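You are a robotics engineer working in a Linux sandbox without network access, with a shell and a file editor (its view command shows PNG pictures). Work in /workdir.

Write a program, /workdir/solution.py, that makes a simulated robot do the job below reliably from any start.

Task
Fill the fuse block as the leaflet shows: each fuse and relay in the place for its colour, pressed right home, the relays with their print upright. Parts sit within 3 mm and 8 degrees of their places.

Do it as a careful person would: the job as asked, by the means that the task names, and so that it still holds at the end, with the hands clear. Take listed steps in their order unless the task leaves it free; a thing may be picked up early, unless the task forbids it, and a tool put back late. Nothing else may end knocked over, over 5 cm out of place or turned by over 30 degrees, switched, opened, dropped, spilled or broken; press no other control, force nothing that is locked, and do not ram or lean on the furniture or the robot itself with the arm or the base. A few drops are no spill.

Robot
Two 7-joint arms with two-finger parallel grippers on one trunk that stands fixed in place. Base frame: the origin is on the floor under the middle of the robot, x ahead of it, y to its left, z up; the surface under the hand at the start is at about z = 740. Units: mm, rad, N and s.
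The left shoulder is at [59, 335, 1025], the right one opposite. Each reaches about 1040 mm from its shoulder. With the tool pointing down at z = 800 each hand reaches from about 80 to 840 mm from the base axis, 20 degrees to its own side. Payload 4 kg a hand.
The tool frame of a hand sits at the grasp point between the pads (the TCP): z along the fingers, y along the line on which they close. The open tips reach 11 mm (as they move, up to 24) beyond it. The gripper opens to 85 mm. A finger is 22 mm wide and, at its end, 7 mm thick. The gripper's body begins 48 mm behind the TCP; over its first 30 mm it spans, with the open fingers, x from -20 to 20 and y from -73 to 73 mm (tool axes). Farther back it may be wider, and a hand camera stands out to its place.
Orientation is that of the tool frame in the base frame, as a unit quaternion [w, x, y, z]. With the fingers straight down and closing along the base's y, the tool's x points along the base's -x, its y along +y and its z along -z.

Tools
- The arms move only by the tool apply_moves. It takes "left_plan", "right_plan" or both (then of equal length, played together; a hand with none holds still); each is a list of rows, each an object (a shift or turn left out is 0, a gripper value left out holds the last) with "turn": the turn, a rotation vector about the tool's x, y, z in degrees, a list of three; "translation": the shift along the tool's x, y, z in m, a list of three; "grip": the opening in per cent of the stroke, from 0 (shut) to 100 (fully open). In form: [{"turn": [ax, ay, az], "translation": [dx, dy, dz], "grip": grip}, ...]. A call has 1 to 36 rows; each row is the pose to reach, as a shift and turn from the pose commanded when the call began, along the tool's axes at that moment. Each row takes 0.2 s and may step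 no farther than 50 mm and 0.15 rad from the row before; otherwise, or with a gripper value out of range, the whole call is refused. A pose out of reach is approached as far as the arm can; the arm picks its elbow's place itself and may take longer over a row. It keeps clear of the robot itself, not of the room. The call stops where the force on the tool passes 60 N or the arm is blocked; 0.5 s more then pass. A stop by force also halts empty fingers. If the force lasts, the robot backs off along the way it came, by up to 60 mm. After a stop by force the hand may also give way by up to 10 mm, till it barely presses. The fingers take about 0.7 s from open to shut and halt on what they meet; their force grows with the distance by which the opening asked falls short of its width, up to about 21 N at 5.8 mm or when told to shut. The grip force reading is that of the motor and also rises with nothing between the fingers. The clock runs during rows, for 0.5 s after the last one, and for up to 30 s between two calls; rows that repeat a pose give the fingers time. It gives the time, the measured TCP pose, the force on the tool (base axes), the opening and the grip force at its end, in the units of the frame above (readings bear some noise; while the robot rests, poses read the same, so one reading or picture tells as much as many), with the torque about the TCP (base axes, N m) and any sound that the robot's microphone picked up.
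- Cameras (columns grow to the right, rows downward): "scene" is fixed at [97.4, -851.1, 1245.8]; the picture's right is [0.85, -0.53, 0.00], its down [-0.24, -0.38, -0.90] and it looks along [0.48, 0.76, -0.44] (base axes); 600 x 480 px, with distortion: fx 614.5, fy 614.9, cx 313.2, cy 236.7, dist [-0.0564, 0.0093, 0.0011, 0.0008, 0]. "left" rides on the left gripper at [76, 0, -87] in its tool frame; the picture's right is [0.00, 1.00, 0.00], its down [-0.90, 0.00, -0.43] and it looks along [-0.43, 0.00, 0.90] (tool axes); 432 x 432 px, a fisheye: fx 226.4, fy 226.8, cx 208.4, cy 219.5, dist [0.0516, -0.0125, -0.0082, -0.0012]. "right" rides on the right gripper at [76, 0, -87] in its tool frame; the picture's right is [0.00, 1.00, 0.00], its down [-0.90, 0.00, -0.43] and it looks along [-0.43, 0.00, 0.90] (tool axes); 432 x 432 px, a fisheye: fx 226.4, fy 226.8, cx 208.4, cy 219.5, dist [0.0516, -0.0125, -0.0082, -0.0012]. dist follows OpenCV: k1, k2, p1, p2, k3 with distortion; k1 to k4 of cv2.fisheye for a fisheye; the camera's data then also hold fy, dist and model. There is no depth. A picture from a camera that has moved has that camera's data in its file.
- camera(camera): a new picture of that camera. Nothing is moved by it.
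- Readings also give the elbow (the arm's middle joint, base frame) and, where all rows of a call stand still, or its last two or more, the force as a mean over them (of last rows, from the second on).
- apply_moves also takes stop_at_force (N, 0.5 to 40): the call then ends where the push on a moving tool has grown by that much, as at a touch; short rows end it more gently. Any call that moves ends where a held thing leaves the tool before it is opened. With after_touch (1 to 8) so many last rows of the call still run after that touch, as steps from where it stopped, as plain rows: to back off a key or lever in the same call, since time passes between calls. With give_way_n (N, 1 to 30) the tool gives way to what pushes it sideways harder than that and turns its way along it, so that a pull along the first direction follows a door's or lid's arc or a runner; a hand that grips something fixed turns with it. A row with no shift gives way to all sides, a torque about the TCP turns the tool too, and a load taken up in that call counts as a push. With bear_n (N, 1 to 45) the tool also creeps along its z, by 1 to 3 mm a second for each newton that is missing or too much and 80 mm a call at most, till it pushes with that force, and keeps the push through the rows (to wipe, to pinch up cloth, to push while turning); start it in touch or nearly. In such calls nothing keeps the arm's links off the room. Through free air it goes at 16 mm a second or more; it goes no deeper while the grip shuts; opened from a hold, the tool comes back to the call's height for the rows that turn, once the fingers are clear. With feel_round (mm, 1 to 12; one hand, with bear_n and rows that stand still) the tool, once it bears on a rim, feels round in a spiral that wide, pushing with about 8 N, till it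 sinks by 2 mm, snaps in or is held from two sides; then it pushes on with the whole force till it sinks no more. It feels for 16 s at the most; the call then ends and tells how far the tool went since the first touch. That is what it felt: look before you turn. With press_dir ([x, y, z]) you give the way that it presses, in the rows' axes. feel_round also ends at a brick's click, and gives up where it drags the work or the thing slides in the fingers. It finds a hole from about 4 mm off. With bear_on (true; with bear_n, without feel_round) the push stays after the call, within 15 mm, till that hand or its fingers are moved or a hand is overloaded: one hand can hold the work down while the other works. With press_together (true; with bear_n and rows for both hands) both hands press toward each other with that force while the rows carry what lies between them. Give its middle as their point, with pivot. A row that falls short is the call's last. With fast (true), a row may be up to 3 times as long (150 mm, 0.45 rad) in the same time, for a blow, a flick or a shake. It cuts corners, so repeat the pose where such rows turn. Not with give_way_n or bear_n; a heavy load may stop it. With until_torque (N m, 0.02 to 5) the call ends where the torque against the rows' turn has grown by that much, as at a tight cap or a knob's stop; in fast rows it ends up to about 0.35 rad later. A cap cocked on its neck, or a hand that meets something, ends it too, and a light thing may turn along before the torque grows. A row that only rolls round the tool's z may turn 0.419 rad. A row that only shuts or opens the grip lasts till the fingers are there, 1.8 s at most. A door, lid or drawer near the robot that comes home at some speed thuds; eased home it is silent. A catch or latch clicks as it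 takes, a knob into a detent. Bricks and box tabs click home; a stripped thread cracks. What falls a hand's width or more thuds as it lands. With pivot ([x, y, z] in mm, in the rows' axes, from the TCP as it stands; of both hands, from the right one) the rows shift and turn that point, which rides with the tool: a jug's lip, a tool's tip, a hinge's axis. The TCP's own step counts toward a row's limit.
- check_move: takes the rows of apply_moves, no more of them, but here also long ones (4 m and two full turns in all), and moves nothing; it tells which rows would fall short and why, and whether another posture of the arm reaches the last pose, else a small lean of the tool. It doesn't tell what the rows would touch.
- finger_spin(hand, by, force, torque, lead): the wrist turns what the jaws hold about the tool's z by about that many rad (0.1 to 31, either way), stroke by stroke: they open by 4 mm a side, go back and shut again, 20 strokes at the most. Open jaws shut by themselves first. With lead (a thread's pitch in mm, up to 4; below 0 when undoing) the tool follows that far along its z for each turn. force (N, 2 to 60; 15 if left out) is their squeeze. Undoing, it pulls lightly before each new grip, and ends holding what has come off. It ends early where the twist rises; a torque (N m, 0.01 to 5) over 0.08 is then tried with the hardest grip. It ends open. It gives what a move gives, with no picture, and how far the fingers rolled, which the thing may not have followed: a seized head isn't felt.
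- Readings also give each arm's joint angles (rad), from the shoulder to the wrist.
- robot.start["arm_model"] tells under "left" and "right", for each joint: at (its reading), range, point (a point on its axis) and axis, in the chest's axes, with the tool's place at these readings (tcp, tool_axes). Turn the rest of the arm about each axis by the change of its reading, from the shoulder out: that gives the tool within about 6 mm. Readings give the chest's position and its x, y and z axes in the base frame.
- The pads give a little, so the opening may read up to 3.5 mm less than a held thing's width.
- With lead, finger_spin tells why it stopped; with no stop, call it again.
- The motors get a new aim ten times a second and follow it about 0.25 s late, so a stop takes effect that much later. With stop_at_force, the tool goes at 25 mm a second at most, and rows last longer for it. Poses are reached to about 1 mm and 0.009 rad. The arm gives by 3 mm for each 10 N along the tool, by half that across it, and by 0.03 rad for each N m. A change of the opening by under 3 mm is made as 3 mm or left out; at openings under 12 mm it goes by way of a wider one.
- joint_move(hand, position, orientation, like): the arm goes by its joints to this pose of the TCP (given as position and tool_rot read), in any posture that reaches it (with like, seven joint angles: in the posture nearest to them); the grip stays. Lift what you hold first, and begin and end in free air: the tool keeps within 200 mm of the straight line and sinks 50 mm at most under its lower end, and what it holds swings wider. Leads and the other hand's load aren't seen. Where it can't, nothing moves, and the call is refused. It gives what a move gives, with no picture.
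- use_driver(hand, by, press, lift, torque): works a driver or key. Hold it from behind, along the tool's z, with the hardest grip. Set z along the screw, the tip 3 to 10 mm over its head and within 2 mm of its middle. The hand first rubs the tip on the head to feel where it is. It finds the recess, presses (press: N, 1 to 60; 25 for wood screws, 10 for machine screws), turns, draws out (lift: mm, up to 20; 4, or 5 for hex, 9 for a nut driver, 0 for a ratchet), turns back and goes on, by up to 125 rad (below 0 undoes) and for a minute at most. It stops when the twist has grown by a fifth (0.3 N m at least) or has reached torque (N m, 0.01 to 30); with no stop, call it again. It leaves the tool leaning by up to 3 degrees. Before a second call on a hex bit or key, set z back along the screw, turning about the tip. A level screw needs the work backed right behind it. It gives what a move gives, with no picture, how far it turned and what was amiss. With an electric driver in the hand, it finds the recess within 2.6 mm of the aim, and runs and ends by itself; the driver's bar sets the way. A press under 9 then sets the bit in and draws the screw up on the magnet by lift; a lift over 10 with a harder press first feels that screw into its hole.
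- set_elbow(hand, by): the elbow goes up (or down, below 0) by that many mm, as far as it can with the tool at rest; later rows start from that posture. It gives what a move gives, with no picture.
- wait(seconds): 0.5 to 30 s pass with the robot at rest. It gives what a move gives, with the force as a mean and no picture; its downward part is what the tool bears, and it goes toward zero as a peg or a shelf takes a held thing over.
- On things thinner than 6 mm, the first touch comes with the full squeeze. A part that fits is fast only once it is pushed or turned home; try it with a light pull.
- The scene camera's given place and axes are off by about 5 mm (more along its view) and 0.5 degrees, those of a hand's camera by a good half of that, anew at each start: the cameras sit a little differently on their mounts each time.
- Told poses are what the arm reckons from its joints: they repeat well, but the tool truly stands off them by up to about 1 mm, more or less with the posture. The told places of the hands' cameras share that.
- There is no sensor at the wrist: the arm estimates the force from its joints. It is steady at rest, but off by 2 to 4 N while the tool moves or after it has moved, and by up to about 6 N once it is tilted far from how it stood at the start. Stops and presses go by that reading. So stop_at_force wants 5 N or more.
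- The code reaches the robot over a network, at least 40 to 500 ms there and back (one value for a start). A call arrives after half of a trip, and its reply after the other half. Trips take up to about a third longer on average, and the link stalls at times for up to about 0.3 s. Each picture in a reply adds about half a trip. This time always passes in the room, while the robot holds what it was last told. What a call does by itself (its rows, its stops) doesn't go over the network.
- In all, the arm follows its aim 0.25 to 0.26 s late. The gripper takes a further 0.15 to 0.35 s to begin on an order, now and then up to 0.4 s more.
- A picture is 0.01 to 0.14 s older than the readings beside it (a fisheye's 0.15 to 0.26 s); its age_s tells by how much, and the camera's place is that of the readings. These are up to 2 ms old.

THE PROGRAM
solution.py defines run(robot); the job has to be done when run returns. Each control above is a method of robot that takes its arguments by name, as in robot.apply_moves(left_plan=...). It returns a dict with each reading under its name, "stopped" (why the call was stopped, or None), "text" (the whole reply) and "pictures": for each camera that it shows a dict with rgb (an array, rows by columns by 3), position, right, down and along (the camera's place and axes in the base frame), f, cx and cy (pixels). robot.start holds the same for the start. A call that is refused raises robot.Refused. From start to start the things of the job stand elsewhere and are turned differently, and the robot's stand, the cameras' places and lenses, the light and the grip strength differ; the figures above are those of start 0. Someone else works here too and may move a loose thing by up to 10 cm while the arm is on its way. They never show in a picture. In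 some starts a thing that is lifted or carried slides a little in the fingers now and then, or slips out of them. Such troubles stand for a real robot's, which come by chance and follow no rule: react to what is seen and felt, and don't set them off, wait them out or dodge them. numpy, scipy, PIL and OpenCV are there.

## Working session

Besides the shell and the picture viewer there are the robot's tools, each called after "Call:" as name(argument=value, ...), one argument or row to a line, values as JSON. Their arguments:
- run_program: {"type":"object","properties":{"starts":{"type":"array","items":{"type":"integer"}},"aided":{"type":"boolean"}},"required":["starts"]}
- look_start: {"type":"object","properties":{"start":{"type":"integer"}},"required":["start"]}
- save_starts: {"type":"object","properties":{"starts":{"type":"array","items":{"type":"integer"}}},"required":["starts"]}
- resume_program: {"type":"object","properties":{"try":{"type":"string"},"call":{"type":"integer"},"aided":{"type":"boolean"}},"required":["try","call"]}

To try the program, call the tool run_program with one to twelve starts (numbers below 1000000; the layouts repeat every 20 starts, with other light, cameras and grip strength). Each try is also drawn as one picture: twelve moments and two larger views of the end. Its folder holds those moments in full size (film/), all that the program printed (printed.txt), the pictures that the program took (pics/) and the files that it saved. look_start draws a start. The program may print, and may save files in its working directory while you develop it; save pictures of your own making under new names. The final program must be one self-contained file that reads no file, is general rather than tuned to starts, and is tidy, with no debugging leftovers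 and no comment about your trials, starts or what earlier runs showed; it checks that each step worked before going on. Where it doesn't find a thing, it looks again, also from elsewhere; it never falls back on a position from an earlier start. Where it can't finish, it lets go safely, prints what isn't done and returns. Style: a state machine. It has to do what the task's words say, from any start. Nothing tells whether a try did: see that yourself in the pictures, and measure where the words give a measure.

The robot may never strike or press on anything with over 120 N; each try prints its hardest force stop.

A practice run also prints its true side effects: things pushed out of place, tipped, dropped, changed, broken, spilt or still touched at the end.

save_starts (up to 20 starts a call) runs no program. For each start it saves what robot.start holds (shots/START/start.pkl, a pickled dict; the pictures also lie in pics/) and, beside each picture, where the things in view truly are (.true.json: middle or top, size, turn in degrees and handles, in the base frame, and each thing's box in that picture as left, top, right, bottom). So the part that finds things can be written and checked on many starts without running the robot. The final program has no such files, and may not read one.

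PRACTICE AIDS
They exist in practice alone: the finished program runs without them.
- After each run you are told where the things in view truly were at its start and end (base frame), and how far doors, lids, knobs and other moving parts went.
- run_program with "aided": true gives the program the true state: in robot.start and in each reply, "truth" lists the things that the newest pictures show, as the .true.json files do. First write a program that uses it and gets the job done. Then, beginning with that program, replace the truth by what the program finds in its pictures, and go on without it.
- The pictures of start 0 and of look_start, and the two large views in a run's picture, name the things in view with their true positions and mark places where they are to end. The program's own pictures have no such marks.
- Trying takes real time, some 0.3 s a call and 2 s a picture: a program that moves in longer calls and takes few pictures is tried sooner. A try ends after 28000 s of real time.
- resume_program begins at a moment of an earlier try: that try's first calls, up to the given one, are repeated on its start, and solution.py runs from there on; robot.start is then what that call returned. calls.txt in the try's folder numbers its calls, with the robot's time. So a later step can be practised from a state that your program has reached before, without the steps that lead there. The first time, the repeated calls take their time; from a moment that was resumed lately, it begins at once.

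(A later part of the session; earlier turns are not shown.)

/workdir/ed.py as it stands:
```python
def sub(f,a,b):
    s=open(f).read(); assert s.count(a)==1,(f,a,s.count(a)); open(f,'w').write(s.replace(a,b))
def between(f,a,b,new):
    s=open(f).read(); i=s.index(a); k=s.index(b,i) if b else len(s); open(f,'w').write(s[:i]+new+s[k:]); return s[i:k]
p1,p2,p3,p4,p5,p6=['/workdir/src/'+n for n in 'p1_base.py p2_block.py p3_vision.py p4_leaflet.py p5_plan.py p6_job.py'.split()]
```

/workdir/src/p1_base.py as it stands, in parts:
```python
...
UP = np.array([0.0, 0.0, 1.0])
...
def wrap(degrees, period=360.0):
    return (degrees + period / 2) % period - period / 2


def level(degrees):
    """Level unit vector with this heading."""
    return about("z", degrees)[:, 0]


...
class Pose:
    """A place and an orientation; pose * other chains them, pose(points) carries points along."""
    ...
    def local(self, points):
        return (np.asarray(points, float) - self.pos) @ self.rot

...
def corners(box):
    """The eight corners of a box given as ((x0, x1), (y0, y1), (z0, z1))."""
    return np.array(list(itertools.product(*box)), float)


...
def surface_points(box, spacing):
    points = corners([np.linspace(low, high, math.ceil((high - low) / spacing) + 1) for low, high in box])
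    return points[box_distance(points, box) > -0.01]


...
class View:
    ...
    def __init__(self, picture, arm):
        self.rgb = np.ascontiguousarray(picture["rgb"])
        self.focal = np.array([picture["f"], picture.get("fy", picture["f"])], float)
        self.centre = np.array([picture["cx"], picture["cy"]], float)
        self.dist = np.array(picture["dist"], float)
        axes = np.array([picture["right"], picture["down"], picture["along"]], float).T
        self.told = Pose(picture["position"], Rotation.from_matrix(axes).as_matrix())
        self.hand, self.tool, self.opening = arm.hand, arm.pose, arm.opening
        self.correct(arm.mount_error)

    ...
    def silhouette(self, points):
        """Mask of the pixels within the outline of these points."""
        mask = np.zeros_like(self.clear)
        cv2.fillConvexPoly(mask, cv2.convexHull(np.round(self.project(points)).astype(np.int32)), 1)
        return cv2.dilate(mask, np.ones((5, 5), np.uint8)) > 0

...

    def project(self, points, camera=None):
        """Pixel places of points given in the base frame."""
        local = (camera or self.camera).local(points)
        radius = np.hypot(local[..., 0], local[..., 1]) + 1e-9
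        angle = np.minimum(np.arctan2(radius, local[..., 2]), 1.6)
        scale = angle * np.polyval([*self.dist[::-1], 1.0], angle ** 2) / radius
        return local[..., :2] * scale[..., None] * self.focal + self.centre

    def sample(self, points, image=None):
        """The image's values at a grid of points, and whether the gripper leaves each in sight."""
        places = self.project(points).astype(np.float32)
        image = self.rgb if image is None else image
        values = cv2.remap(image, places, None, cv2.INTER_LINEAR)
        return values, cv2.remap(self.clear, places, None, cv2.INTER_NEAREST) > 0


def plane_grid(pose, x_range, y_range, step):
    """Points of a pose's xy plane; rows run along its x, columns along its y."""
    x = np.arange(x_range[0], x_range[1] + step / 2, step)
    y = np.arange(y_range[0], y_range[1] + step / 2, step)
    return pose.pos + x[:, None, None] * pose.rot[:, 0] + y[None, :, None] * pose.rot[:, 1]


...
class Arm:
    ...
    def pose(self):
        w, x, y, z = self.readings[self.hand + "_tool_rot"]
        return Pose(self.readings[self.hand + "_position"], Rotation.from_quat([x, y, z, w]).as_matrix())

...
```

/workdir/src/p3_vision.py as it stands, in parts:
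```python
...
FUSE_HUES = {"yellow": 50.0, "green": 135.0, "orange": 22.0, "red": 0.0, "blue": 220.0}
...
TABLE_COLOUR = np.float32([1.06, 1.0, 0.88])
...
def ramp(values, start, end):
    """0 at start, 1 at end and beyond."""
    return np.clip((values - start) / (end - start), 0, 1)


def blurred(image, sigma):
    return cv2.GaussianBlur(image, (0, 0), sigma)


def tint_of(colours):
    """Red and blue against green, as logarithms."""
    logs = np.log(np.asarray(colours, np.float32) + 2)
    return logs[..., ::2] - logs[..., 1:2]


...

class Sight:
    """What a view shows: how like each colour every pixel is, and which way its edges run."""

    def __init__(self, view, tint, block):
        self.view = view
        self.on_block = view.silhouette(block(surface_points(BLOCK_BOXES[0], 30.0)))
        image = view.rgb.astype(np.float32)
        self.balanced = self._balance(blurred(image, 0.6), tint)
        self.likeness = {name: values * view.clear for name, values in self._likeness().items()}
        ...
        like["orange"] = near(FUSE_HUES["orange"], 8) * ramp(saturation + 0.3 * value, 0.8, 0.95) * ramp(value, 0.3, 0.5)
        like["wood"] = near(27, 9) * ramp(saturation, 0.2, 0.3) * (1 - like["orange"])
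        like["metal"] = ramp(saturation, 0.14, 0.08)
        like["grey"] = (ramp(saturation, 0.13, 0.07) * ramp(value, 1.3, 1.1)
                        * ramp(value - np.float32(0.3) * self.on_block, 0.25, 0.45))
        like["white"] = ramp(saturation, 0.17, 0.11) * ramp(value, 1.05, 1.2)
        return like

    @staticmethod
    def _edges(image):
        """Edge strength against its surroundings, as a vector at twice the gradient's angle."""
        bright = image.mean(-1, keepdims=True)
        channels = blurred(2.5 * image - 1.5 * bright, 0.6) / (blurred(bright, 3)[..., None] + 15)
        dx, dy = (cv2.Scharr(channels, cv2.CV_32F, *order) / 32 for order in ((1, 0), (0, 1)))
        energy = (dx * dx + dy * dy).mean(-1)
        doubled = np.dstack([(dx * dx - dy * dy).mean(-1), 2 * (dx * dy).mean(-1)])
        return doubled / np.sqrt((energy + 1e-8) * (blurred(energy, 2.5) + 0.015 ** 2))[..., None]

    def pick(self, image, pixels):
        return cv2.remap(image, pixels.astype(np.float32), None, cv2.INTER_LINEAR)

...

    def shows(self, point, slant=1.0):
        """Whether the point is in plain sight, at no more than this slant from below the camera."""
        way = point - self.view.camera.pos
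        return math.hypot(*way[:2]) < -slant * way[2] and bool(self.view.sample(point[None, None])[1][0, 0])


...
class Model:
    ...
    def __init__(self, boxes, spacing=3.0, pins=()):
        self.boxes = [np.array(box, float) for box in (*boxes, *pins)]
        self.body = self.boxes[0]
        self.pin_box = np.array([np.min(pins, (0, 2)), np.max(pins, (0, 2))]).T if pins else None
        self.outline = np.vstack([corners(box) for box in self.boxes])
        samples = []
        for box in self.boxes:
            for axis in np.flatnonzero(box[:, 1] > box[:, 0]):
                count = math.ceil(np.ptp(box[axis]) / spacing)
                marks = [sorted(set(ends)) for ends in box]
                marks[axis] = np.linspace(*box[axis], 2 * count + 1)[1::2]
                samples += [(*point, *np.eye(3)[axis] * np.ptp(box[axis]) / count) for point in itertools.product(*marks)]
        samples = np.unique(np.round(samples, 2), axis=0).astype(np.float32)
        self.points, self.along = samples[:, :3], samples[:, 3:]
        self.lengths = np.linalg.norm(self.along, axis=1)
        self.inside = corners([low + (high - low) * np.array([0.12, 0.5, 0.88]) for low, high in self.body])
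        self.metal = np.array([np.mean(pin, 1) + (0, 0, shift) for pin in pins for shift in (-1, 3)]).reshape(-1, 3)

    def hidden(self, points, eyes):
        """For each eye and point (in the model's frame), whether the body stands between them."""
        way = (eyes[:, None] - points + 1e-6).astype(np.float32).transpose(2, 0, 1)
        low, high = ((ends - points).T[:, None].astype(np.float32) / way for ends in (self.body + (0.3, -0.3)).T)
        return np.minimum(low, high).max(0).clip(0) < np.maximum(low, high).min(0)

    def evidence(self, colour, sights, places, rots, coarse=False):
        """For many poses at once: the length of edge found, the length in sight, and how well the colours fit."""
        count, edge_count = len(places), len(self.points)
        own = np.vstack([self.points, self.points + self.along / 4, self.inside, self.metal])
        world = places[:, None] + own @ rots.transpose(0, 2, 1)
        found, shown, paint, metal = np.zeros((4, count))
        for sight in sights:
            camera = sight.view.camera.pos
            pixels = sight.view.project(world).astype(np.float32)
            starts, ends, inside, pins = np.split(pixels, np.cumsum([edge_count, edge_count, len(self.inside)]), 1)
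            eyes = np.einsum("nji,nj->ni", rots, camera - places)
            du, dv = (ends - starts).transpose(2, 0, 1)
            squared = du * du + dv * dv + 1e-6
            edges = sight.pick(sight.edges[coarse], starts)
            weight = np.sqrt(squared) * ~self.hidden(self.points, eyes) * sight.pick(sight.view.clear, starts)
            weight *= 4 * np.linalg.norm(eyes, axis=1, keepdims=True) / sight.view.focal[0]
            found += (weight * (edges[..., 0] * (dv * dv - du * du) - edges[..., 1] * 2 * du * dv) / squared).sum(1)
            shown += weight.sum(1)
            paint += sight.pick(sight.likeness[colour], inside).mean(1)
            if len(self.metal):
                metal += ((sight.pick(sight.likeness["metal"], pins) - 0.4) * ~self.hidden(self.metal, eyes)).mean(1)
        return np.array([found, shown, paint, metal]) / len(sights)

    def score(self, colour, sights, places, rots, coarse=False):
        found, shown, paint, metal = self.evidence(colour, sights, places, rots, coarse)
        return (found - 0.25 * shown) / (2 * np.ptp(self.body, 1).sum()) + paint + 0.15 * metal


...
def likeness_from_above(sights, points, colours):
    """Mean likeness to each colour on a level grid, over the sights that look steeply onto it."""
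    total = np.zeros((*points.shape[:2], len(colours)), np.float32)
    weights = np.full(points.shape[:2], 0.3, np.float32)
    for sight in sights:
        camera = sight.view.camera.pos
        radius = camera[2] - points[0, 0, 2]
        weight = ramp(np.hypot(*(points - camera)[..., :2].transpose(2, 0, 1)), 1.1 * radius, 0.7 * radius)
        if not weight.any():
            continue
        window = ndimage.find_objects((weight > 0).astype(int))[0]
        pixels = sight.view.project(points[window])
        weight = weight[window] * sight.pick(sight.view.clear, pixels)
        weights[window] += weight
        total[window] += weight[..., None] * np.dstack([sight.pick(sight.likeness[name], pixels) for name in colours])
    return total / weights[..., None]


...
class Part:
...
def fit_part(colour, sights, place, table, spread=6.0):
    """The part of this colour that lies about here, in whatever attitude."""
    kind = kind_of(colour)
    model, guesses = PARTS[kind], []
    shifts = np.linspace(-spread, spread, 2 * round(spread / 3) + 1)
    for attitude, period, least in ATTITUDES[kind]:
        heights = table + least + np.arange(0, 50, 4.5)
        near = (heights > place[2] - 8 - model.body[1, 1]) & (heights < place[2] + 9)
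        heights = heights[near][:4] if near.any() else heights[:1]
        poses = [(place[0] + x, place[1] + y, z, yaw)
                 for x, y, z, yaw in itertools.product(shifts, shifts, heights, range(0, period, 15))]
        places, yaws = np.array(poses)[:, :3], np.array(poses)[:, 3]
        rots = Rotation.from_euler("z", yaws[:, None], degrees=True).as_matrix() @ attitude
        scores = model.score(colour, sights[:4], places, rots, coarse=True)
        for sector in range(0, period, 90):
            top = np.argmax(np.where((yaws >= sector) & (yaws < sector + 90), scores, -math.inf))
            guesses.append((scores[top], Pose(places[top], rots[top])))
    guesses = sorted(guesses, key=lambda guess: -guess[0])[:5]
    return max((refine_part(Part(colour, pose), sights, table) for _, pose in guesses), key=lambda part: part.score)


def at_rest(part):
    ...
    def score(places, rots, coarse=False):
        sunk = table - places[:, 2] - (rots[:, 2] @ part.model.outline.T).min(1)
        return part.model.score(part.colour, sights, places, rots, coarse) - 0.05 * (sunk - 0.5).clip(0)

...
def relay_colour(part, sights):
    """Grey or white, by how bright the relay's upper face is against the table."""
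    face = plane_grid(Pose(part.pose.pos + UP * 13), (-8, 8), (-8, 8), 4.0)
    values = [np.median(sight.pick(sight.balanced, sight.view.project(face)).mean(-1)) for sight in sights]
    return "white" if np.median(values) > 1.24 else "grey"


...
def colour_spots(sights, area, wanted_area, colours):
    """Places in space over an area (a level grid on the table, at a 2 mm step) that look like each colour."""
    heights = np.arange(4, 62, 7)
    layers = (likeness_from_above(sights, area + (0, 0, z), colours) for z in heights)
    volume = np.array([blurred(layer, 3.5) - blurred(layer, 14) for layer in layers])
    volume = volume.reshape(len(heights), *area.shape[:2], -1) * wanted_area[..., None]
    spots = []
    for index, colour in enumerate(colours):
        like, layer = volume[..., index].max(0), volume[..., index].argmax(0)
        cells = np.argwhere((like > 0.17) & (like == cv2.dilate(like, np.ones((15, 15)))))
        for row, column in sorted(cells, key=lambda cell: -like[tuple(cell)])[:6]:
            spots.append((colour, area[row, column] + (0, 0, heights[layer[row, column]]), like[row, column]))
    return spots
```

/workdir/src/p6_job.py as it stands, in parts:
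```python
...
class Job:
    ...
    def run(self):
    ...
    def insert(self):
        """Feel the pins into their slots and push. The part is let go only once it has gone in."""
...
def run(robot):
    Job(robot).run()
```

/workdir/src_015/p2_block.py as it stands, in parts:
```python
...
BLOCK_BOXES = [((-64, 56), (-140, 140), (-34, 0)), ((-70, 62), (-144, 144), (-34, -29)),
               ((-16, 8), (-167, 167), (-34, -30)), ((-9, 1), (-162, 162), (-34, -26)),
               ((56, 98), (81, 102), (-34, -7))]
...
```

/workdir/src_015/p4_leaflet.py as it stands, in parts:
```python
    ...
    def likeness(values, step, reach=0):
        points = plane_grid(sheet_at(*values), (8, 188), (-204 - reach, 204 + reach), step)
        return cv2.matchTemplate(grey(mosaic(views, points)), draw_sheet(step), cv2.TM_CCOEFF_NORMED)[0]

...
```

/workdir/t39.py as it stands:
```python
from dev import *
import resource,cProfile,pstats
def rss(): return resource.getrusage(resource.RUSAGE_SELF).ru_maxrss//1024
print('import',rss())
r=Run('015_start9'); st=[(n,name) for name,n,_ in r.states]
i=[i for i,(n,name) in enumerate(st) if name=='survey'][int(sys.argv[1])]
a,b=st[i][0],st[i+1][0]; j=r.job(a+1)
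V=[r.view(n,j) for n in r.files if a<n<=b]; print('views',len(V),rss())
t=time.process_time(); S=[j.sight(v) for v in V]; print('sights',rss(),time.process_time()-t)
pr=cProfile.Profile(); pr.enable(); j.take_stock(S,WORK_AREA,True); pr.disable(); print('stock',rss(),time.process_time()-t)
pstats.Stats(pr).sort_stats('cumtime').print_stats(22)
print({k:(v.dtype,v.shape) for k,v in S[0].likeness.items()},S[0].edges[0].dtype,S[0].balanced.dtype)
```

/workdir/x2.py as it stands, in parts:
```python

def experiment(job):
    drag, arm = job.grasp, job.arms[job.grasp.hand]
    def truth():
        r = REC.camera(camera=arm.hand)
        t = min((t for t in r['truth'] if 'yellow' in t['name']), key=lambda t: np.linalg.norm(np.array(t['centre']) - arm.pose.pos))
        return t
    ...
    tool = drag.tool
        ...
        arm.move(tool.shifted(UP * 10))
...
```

```bash
cd /workdir && cp -r src src_016 && cat > /tmp/e.py <<'E'
import sys; sys.path.insert(0,'/workdir')
from ed import *
sub(p1,'''        self.focal = np.array([picture["f"], picture.get("fy", picture["f"])], float)
        self.centre = np.array([picture["cx"], picture["cy"]], float)
        self.dist = np.array(picture["dist"], float)
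''','''        self.focal = float(picture["f"]), float(picture.get("fy", picture["f"]))
        self.centre = float(picture["cx"]), float(picture["cy"])
        self.dist = [float(term) for term in picture["dist"]]
''')
between(p1,'    def project(self, points, camera=None):','    def sample(self','''    def through_lens(self, x, y, z):
        """Pixel columns and rows of points given in the camera's frame."""
        radius = np.sqrt(x * x + y * y) + 1e-9
        angle = np.minimum(np.arctan2(radius, z), 1.6)
        squared, (k1, k2, k3, k4) = angle * angle, self.dist
        scale = angle * (1 + squared * (k1 + squared * (k2 + squared * (k3 + squared * k4)))) / radius
        return x * scale * self.focal[0] + self.centre[0], y * scale * self.focal[1] + self.centre[1]

    def project(self, points, camera=None):
        """Pixel places of points given in the base frame."""
        return np.stack(self.through_lens(*np.moveaxis((camera or self.camera).local(points), -1, 0)), -1)

''')
between(p1,'    def sample(self','def plane_grid','''    def sample(self, points):
        """The colours at a grid of points, and whether the gripper leaves each in sight."""
        places = self.project(points).astype(np.float32)
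        return cv2.remap(self.rgb, places, None, cv2.INTER_LINEAR), cv2.remap(self.clear, places, None, cv2.INTER_NEAREST) > 0


''')
between(p3,'class Sight:','    @staticmethod\n    def _edges','''def picked(image, columns, rows):
    """An image's values at a grid of pixel places."""
    return cv2.remap(image, np.asarray(columns, np.float32), np.asarray(rows, np.float32), cv2.INTER_LINEAR)


class Sight:
    """What a view shows: how like each colour every pixel is, and which way its edges run.

    Its maps are kept as small whole numbers, since a survey holds dozens of sights.
    """

    def __init__(self, view, tint, block):
        self.view = view
        on_block = view.silhouette(block(surface_points(BLOCK_BOXES[0], 30.0)))
        image = view.rgb.astype(np.float32)
        balanced = self._balance(blurred(image, 0.6), tint, (view.clear > 0) & ~on_block)
        self.percent = {name: cv2.convertScaleAbs(values * view.clear, alpha=100)
                        for name, values in self._likeness(balanced, on_block).items()}
        sharp = 1000 * self._edges(image) * view.clear[..., None]
        self.edges_per_mille = [blurred(sharp, 0.7).astype(np.int16), blurred(2 * sharp, 1.8).astype(np.int16)]

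    @staticmethod
    def _balance(image, tint, off_block):
        """The picture in the light that falls on the table nearby."""
        table = (np.linalg.norm(tint_of(image) - tint, axis=-1) < 0.07) & off_block
        usual = np.exp([tint[0], 0, tint[1]]) * (np.median(image[table, 1]) if table.sum() > 500 else 130.0)
        weight = (table & (image[..., 1] > 0.5 * usual[1])).astype(np.float32)[..., None]
        small = blurred(cv2.resize(np.dstack([image * weight, weight]), None, fx=0.25, fy=0.25,
                                   interpolation=cv2.INTER_AREA), 5)
        light = (small[..., :3] + 0.02 * usual) / (small[..., 3:] + 0.02)
        return image / cv2.resize(light.astype(np.float32), image.shape[1::-1]) * TABLE_COLOUR

    @staticmethod
    def _likeness(balanced, on_block):
        hue, saturation, value = cv2.split(cv2.cvtColor(balanced, cv2.COLOR_RGB2HSV))
        lit = ramp(value, 0.12, 0.25)

        def near(wanted, spread):
            return ramp(np.abs(wrap(hue - wanted)), 1.6 * spread, spread)

        # Glare makes colours pale but bright, and overexposure turns yellow greenish.
        vivid = saturation * np.maximum(value, 1)
        like = {name: near(FUSE_HUES[name], spread) * ramp(vivid, least, least + 0.15) * lit
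                for name, spread, least in (("green", 25, 0.2), ("red", 8, 0.25), ("blue", 20, 0.2))}
        like["yellow"] = ramp(hue, 37, 42) * ramp(hue, 78, 70) * ramp(vivid, 0.33, 0.48) * lit
        like["orange"] = near(FUSE_HUES["orange"], 8) * ramp(saturation + 0.3 * value, 0.8, 0.95) * ramp(value, 0.3, 0.5)
        like["wood"] = near(27, 9) * ramp(saturation, 0.2, 0.3) * (1 - like["orange"])
        like["metal"] = ramp(saturation, 0.14, 0.08)
        like["grey"] = (ramp(saturation, 0.13, 0.07) * ramp(value, 1.3, 1.1)
                        * ramp(value - np.float32(0.3) * on_block, 0.25, 0.45))
        like["white"] = ramp(saturation, 0.17, 0.11) * ramp(value, 1.05, 1.2)
        like["bright"] = balanced.mean(-1)
        return like

''')
between(p3,'    def pick(self, image, pixels):','    def shows(self','''    def like(self, colour, columns, rows):
        return picked(self.percent[colour], columns, rows) / np.float32(100)

    def around(self, colour, point):
        """How like the colour the picture is in a ring just outside a part at this point."""
        radius = 26 * self.view.focal[0] / np.linalg.norm(point - self.view.camera.pos)
        ring = self.view.project(point) + radius * np.array([level(turn)[:2] for turn in range(0, 360, 15)])
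        return float(self.like(colour, *ring.T).mean())

''')
between(p3,'    def hidden(self, points, eyes):','    def score(self','''    def hidden(self, points, eyes):
        """For each eye and point (in the model's frame), whether the body stands between them."""
        enter, leave = np.float32(0), np.float32(np.inf)
        for eye, point, ends in zip(np.float32(eyes.T), np.float32(points.T), np.float32(self.body + (0.3, -0.3))):
            way = eye[:, None] - point + 1e-6
            low, high = (ends[0] - point) / way, (ends[1] - point) / way
            enter, leave = np.maximum(enter, np.minimum(low, high)), np.minimum(leave, np.maximum(low, high))
        return enter < leave

    def evidence(self, colour, sights, places, rots, coarse=False):
        """For many poses at once: the length of edge found, the length in sight, and how well the colours fit."""
        found, shown, paint, metal = np.zeros((4, len(places)))
        for sight in sights:
            view = sight.view
            carries = np.dstack([view.camera.rot.T @ rots, view.camera.local(places)]).astype(np.float32)
            starts, ends, inside, pins = (view.through_lens(*carries.transpose(1, 0, 2) @ points) for points in self.samples)
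            eyes = np.einsum("nji,nj->ni", rots, view.camera.pos - places)
            du, dv = ends[0] - starts[0], ends[1] - starts[1]
            squared = du * du + dv * dv + 1e-6
            edges = picked(sight.edges_per_mille[coarse], *starts)
            weight = np.sqrt(squared) * (picked(view.clear, *starts) & ~self.hidden(self.points, eyes))
            millimetres = 4 * np.linalg.norm(eyes, axis=1) / view.focal[0]
            match = (edges[..., 0] * (dv * dv - du * du) - edges[..., 1] * (2 * du * dv)) / squared
            found += millimetres * (weight * match).sum(1) / 1000
            shown += millimetres * weight.sum(1)
            paint += sight.like(colour, *inside).mean(1)
            if len(self.metal):
                metal += ((sight.like("metal", *pins) - 0.4) * ~self.hidden(self.metal, eyes)).mean(1)
        return np.array([found, shown, paint, metal]) / len(sights)

''')
sub(p3,'''        self.points, self.along = samples[:, :3], samples[:, 3:]
        self.lengths = np.linalg.norm(self.along, axis=1)
''','''        self.points, along = samples[:, :3], samples[:, 3:]
''')
sub(p3,'''for pin in pins for shift in (-1, 3)]).reshape(-1, 3)
''','''for pin in pins for shift in (-1, 3)]).reshape(-1, 3)
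        self.samples = [np.float32([*points.T, np.ones(len(points))])
                        for points in (self.points, self.points + along / 4, self.inside, self.metal)]
''')
sub(p3,'''        pixels = sight.view.project(points[window])
        weight = weight[window] * sight.pick(sight.view.clear, pixels)
        weights[window] += weight
        total[window] += weight[..., None] * np.dstack([sight.pick(sight.likeness[name], pixels) for name in colours])
''','''        pixels = cv2.split(np.float32(sight.view.project(points[window])))
        weight = weight[window] * picked(sight.view.clear, *pixels)
        weights[window] += weight
        total[window] += weight[..., None] * np.dstack([sight.like(name, *pixels) for name in colours])
''')
between(p3,'''        poses = [(place[0] + x, place[1] + y, z, yaw)''','''    guesses = sorted(guesses, key=lambda guess: -guess[0])[:5]''','''        for sector in range(0, period, 90):
            poses = corners([place[0] + shifts, place[1] + shifts, heights, range(sector, sector + 90, 15)])
            rots = Rotation.from_euler("z", poses[:, 3:], degrees=True).as_matrix() @ attitude
            scores = model.score(colour, sights[:4], poses[:, :3], rots, coarse=True)
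            top = np.argmax(scores)
            guesses.append((scores[top], Pose(poses[top, :3], rots[top])))
''')
sub(p3,'''    face = plane_grid(Pose(part.pose.pos + UP * 13), (-8, 8), (-8, 8), 4.0)
    values = [np.median(sight.pick(sight.balanced, sight.view.project(face)).mean(-1)) for sight in sights]
''','''    face = plane_grid(Pose(part.pose.pos + UP * 13), (-8, 8), (-8, 8), 4.0)
    values = [np.median(sight.like("bright", *sight.view.project(face).T)) for sight in sights]
''')
between(p3,'    heights = np.arange(4, 62, 7)',None,'''    best, best_height = np.zeros((2, *area.shape[:2], len(colours)), np.float32)
    for height in range(4, 62, 7):
        layer = likeness_from_above(sights, area + UP * height, colours)
        layer = (blurred(layer, 3.5) - blurred(layer, 14)).reshape(best.shape) * wanted_area[..., None]
        best_height[layer > best] = height
        best = np.maximum(best, layer)
    spots = []
    for colour, like, heights in zip(colours, cv2.split(best), cv2.split(best_height)):
        cells = np.argwhere((like > 0.17) & (like == cv2.dilate(like, np.ones((15, 15)))))
        for cell in sorted(map(tuple, cells), key=lambda cell: -like[cell])[:6]:
            spots.append((colour, area[cell] + UP * heights[cell], like[cell]))
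    return spots
''')
sub(p1,'''    """The eight corners of a box given as ((x0, x1), (y0, y1), (z0, z1))."""''','''    """The eight corners of a box given as ((x0, x1), (y0, y1), (z0, z1)); with more values, all their combinations."""''')
E
python3 /tmp/e.py; grep -n "lengths\|\.along\b\|\.sample(" src/*.py | cut -c1-140; sed -i '$d' t39.py; export OMP_NUM_THREADS=1 OPENBLAS_NUM_THREADS=1; python3 t39.py 0 | cut -c1-150 | grep -v "^$"
```

```text
src/p2_block.py:73:        image, seen = view.sample(points)
src/p2_block.py:100:        image, seen = view.sample(plane_grid(spot, (-half_x - reach, half_x + reach),
src/p3_vision.py:32:    return np.median(np.vstack([tint_of(values[seen]) for values, seen in (view.sample(points) for view in views)]), 0)
src/p3_vision.py:111:        return math.hypot(*way[:2]) < -slant * way[2] and bool(self.view.sample(point[None, None])[1][0, 0])
src/p4_leaflet.py:17:        image, seen = view.sample(points)
import 104
views 24 134
sights 228 2.205008646
stock 246 17.095987832000002
         1137041 function calls (1136931 primitive calls) in 19.481 seconds
   Ordered by: cumulative time
   List reduced from 285 to 22 due to restriction <22>
   ncalls  tottime  percall  cumtime  percall filename:lineno(function)
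        1    0.001    0.001   19.481   19.481 <string>:1391(take_stock)
        1    0.001    0.001   16.499   16.499 <string>:998(find_parts)
       14    0.038    0.003   13.319    0.951 <string>:897(fit_part)
     1930    0.085    0.000   13.141    0.007 <string>:763(score)
     1938    2.310    0.001   13.129    0.007 <string>:742(evidence)
      275    0.424    0.002   11.424    0.042 <string>:784(climb)
    84/14    0.001    0.000   10.926    0.780 {built-in method builtins.max}
       84    0.001    0.000   10.926    0.130 <string>:913(<genexpr>)
       70    0.018    0.000   10.924    0.156 <string>:925(refine_part)
     1742    0.057    0.000   10.251    0.006 <string>:927(score)
    49400    0.656    0.000    3.727    0.000 <string>:748(<genexpr>)
    41210    0.090    0.000    3.353    0.000 <string>:630(picked)
    40311    3.262    0.000    3.262    0.000 <string>:194(through_lens)
    41548    3.222    0.000    3.222    0.000 {remap}
        1    0.084    0.084    3.156    3.156 <string>:1025(colour_spots)
        1    0.053    0.053    2.922    2.922 <string>:833(find_stands)
       10    1.299    0.130    2.884    0.288 <string>:815(likeness_from_above)
    19292    2.573    0.000    2.573    0.000 <string>:733(hidden)
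      350    0.003    0.000    2.341    0.007 <string>:931(<lambda>)
       60    1.515    0.025    1.515    0.025 {filter2D}
    21210    0.220    0.000    1.090    0.000 <string>:694(like)
        4    0.001    0.000    0.859    0.215 <string>:854(fit_stand)
```

```bash
cd /workdir; wc -l src/*.py; cat t36.py; cat build.sh; ls runs | tail -30
```

```text
  460 src/p1_base.py
  135 src/p2_block.py
  443 src/p3_vision.py
   72 src/p4_leaflet.py
  142 src/p5_plan.py
  523 src/p6_job.py
 1775 total
"""survey evaluation on recorded runs: python3 t36.py 015_start9 ..."""
from dev import *
def trueparts(t):
    c=np.array(t['centre'],float); out=[]
    for flip in ([0] if t['tilt']<80 or t['tilt']==87 else [0,180]):
        pins=-(about('z',t['yaw']+flip)@about('y',-t['tilt']))[:,2]
        out.append((c-pins*(6.2 if 'fuse' in t['name'] else 5.9),pins))
    return out
import dev
_fp=find_parts
def fp(*a):
    global FOUND; FOUND=_fp(*a); return FOUND
dev.find_parts=fp
def evaluate(f,k=0):
    r=Run(f); st=[(n,name) for name,n,_ in r.states]
    i=[i for i,(n,name) in enumerate(st) if name=='survey'][k]
    a,b=st[i][0],st[i+1][0]; j=r.job(a+1); t0=time.time()
    V=[r.view(n,j) for n in r.files if a<n<=b]; T={}
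    for v in V:
        for t in v.truth or []:
            if t['name'].split()[-1] in('fuse','relay') and all(np.linalg.norm(np.array(t['centre'])-j.seat(s).pos)>12 for s in j.filled): T[t['name'],tuple(t['centre'])]=t
    j.parts=[]; j.take_stock([j.sight(v) for v in V],WORK_AREA,True); out=[]; good=[]
    for t in T.values():
        c=[(np.linalg.norm(q-p.pose.pos),np.degrees(np.arccos(np.clip(pins@p.pins,-1,1))),p) for p in j.parts if t['name'].startswith(p.colour) for q,pins in trueparts(t)]
        d,ang,p=min(c,key=lambda x:x[0]) if c else (99,0,None)
        if d>15: out.append(f"MISS {t['name']} {t['centre']}")
        else:
            good.append(p)
            if (d>2.5 and t["tilt"]<60) or p.score<1.15: out.append(f"{p} d{d:.1f} a{ang:.0f} s{p.score:.2f} t{t['tilt']}")
    false=[p for p in FOUND if all(np.linalg.norm(p.pose.pos-g.pose.pos)>12 for g in good)]
    w=max(false,key=lambda p:p.score,default=None)
    print(f,len(T),f'{time.time()-t0:.0f}s fits',len(FOUND),'stands',len(j.stands),'mean',round(np.mean([p.score for p in good]),2),'false',w and (str(w),round(w.score,2)),'|',' | '.join(out),flush=True)
if __name__=='__main__':
    for f in sys.argv[1:]: evaluate(*[int(x) if x.isdigit() else x for x in f.split(':')])
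#!/bin/bash
# usage: [RF=1] [RESUME="'012_start9',129"] [EXP=x2.py] build.sh [sim time limit]   (dev build with recorder);  build.sh final
cd /workdir
if [ "$1" = final ]; then cat src/p*.py > solution.py; else cat src/p*.py rec.py $EXP | sed "s/^LIMIT = .*/LIMIT = ${1:-4000}/; s/^RESUME = .*/RESUME = ${RESUME:-None}/; s/^RELAYS_FIRST = .*/RELAYS_FIRST = ${RF:-0}/" > solution.py; fi
python3 -m py_compile solution.py && wc -l solution.py; python3 -m pyflakes solution.py 2>/dev/null | head
012_start9
013_start19
014_start0
014_start19
014_start2
014_start3
014_start4
014_start6
014_start7
014_start8
015_start1
015_start10
015_start11
015_start13
015_start15
015_start16
015_start5
015_start9
016_start0
016_start12
016_start14
016_start15
016_start17
016_start2
016_start3
016_start4
016_start6
016_start7
016_start8
016_start9
```

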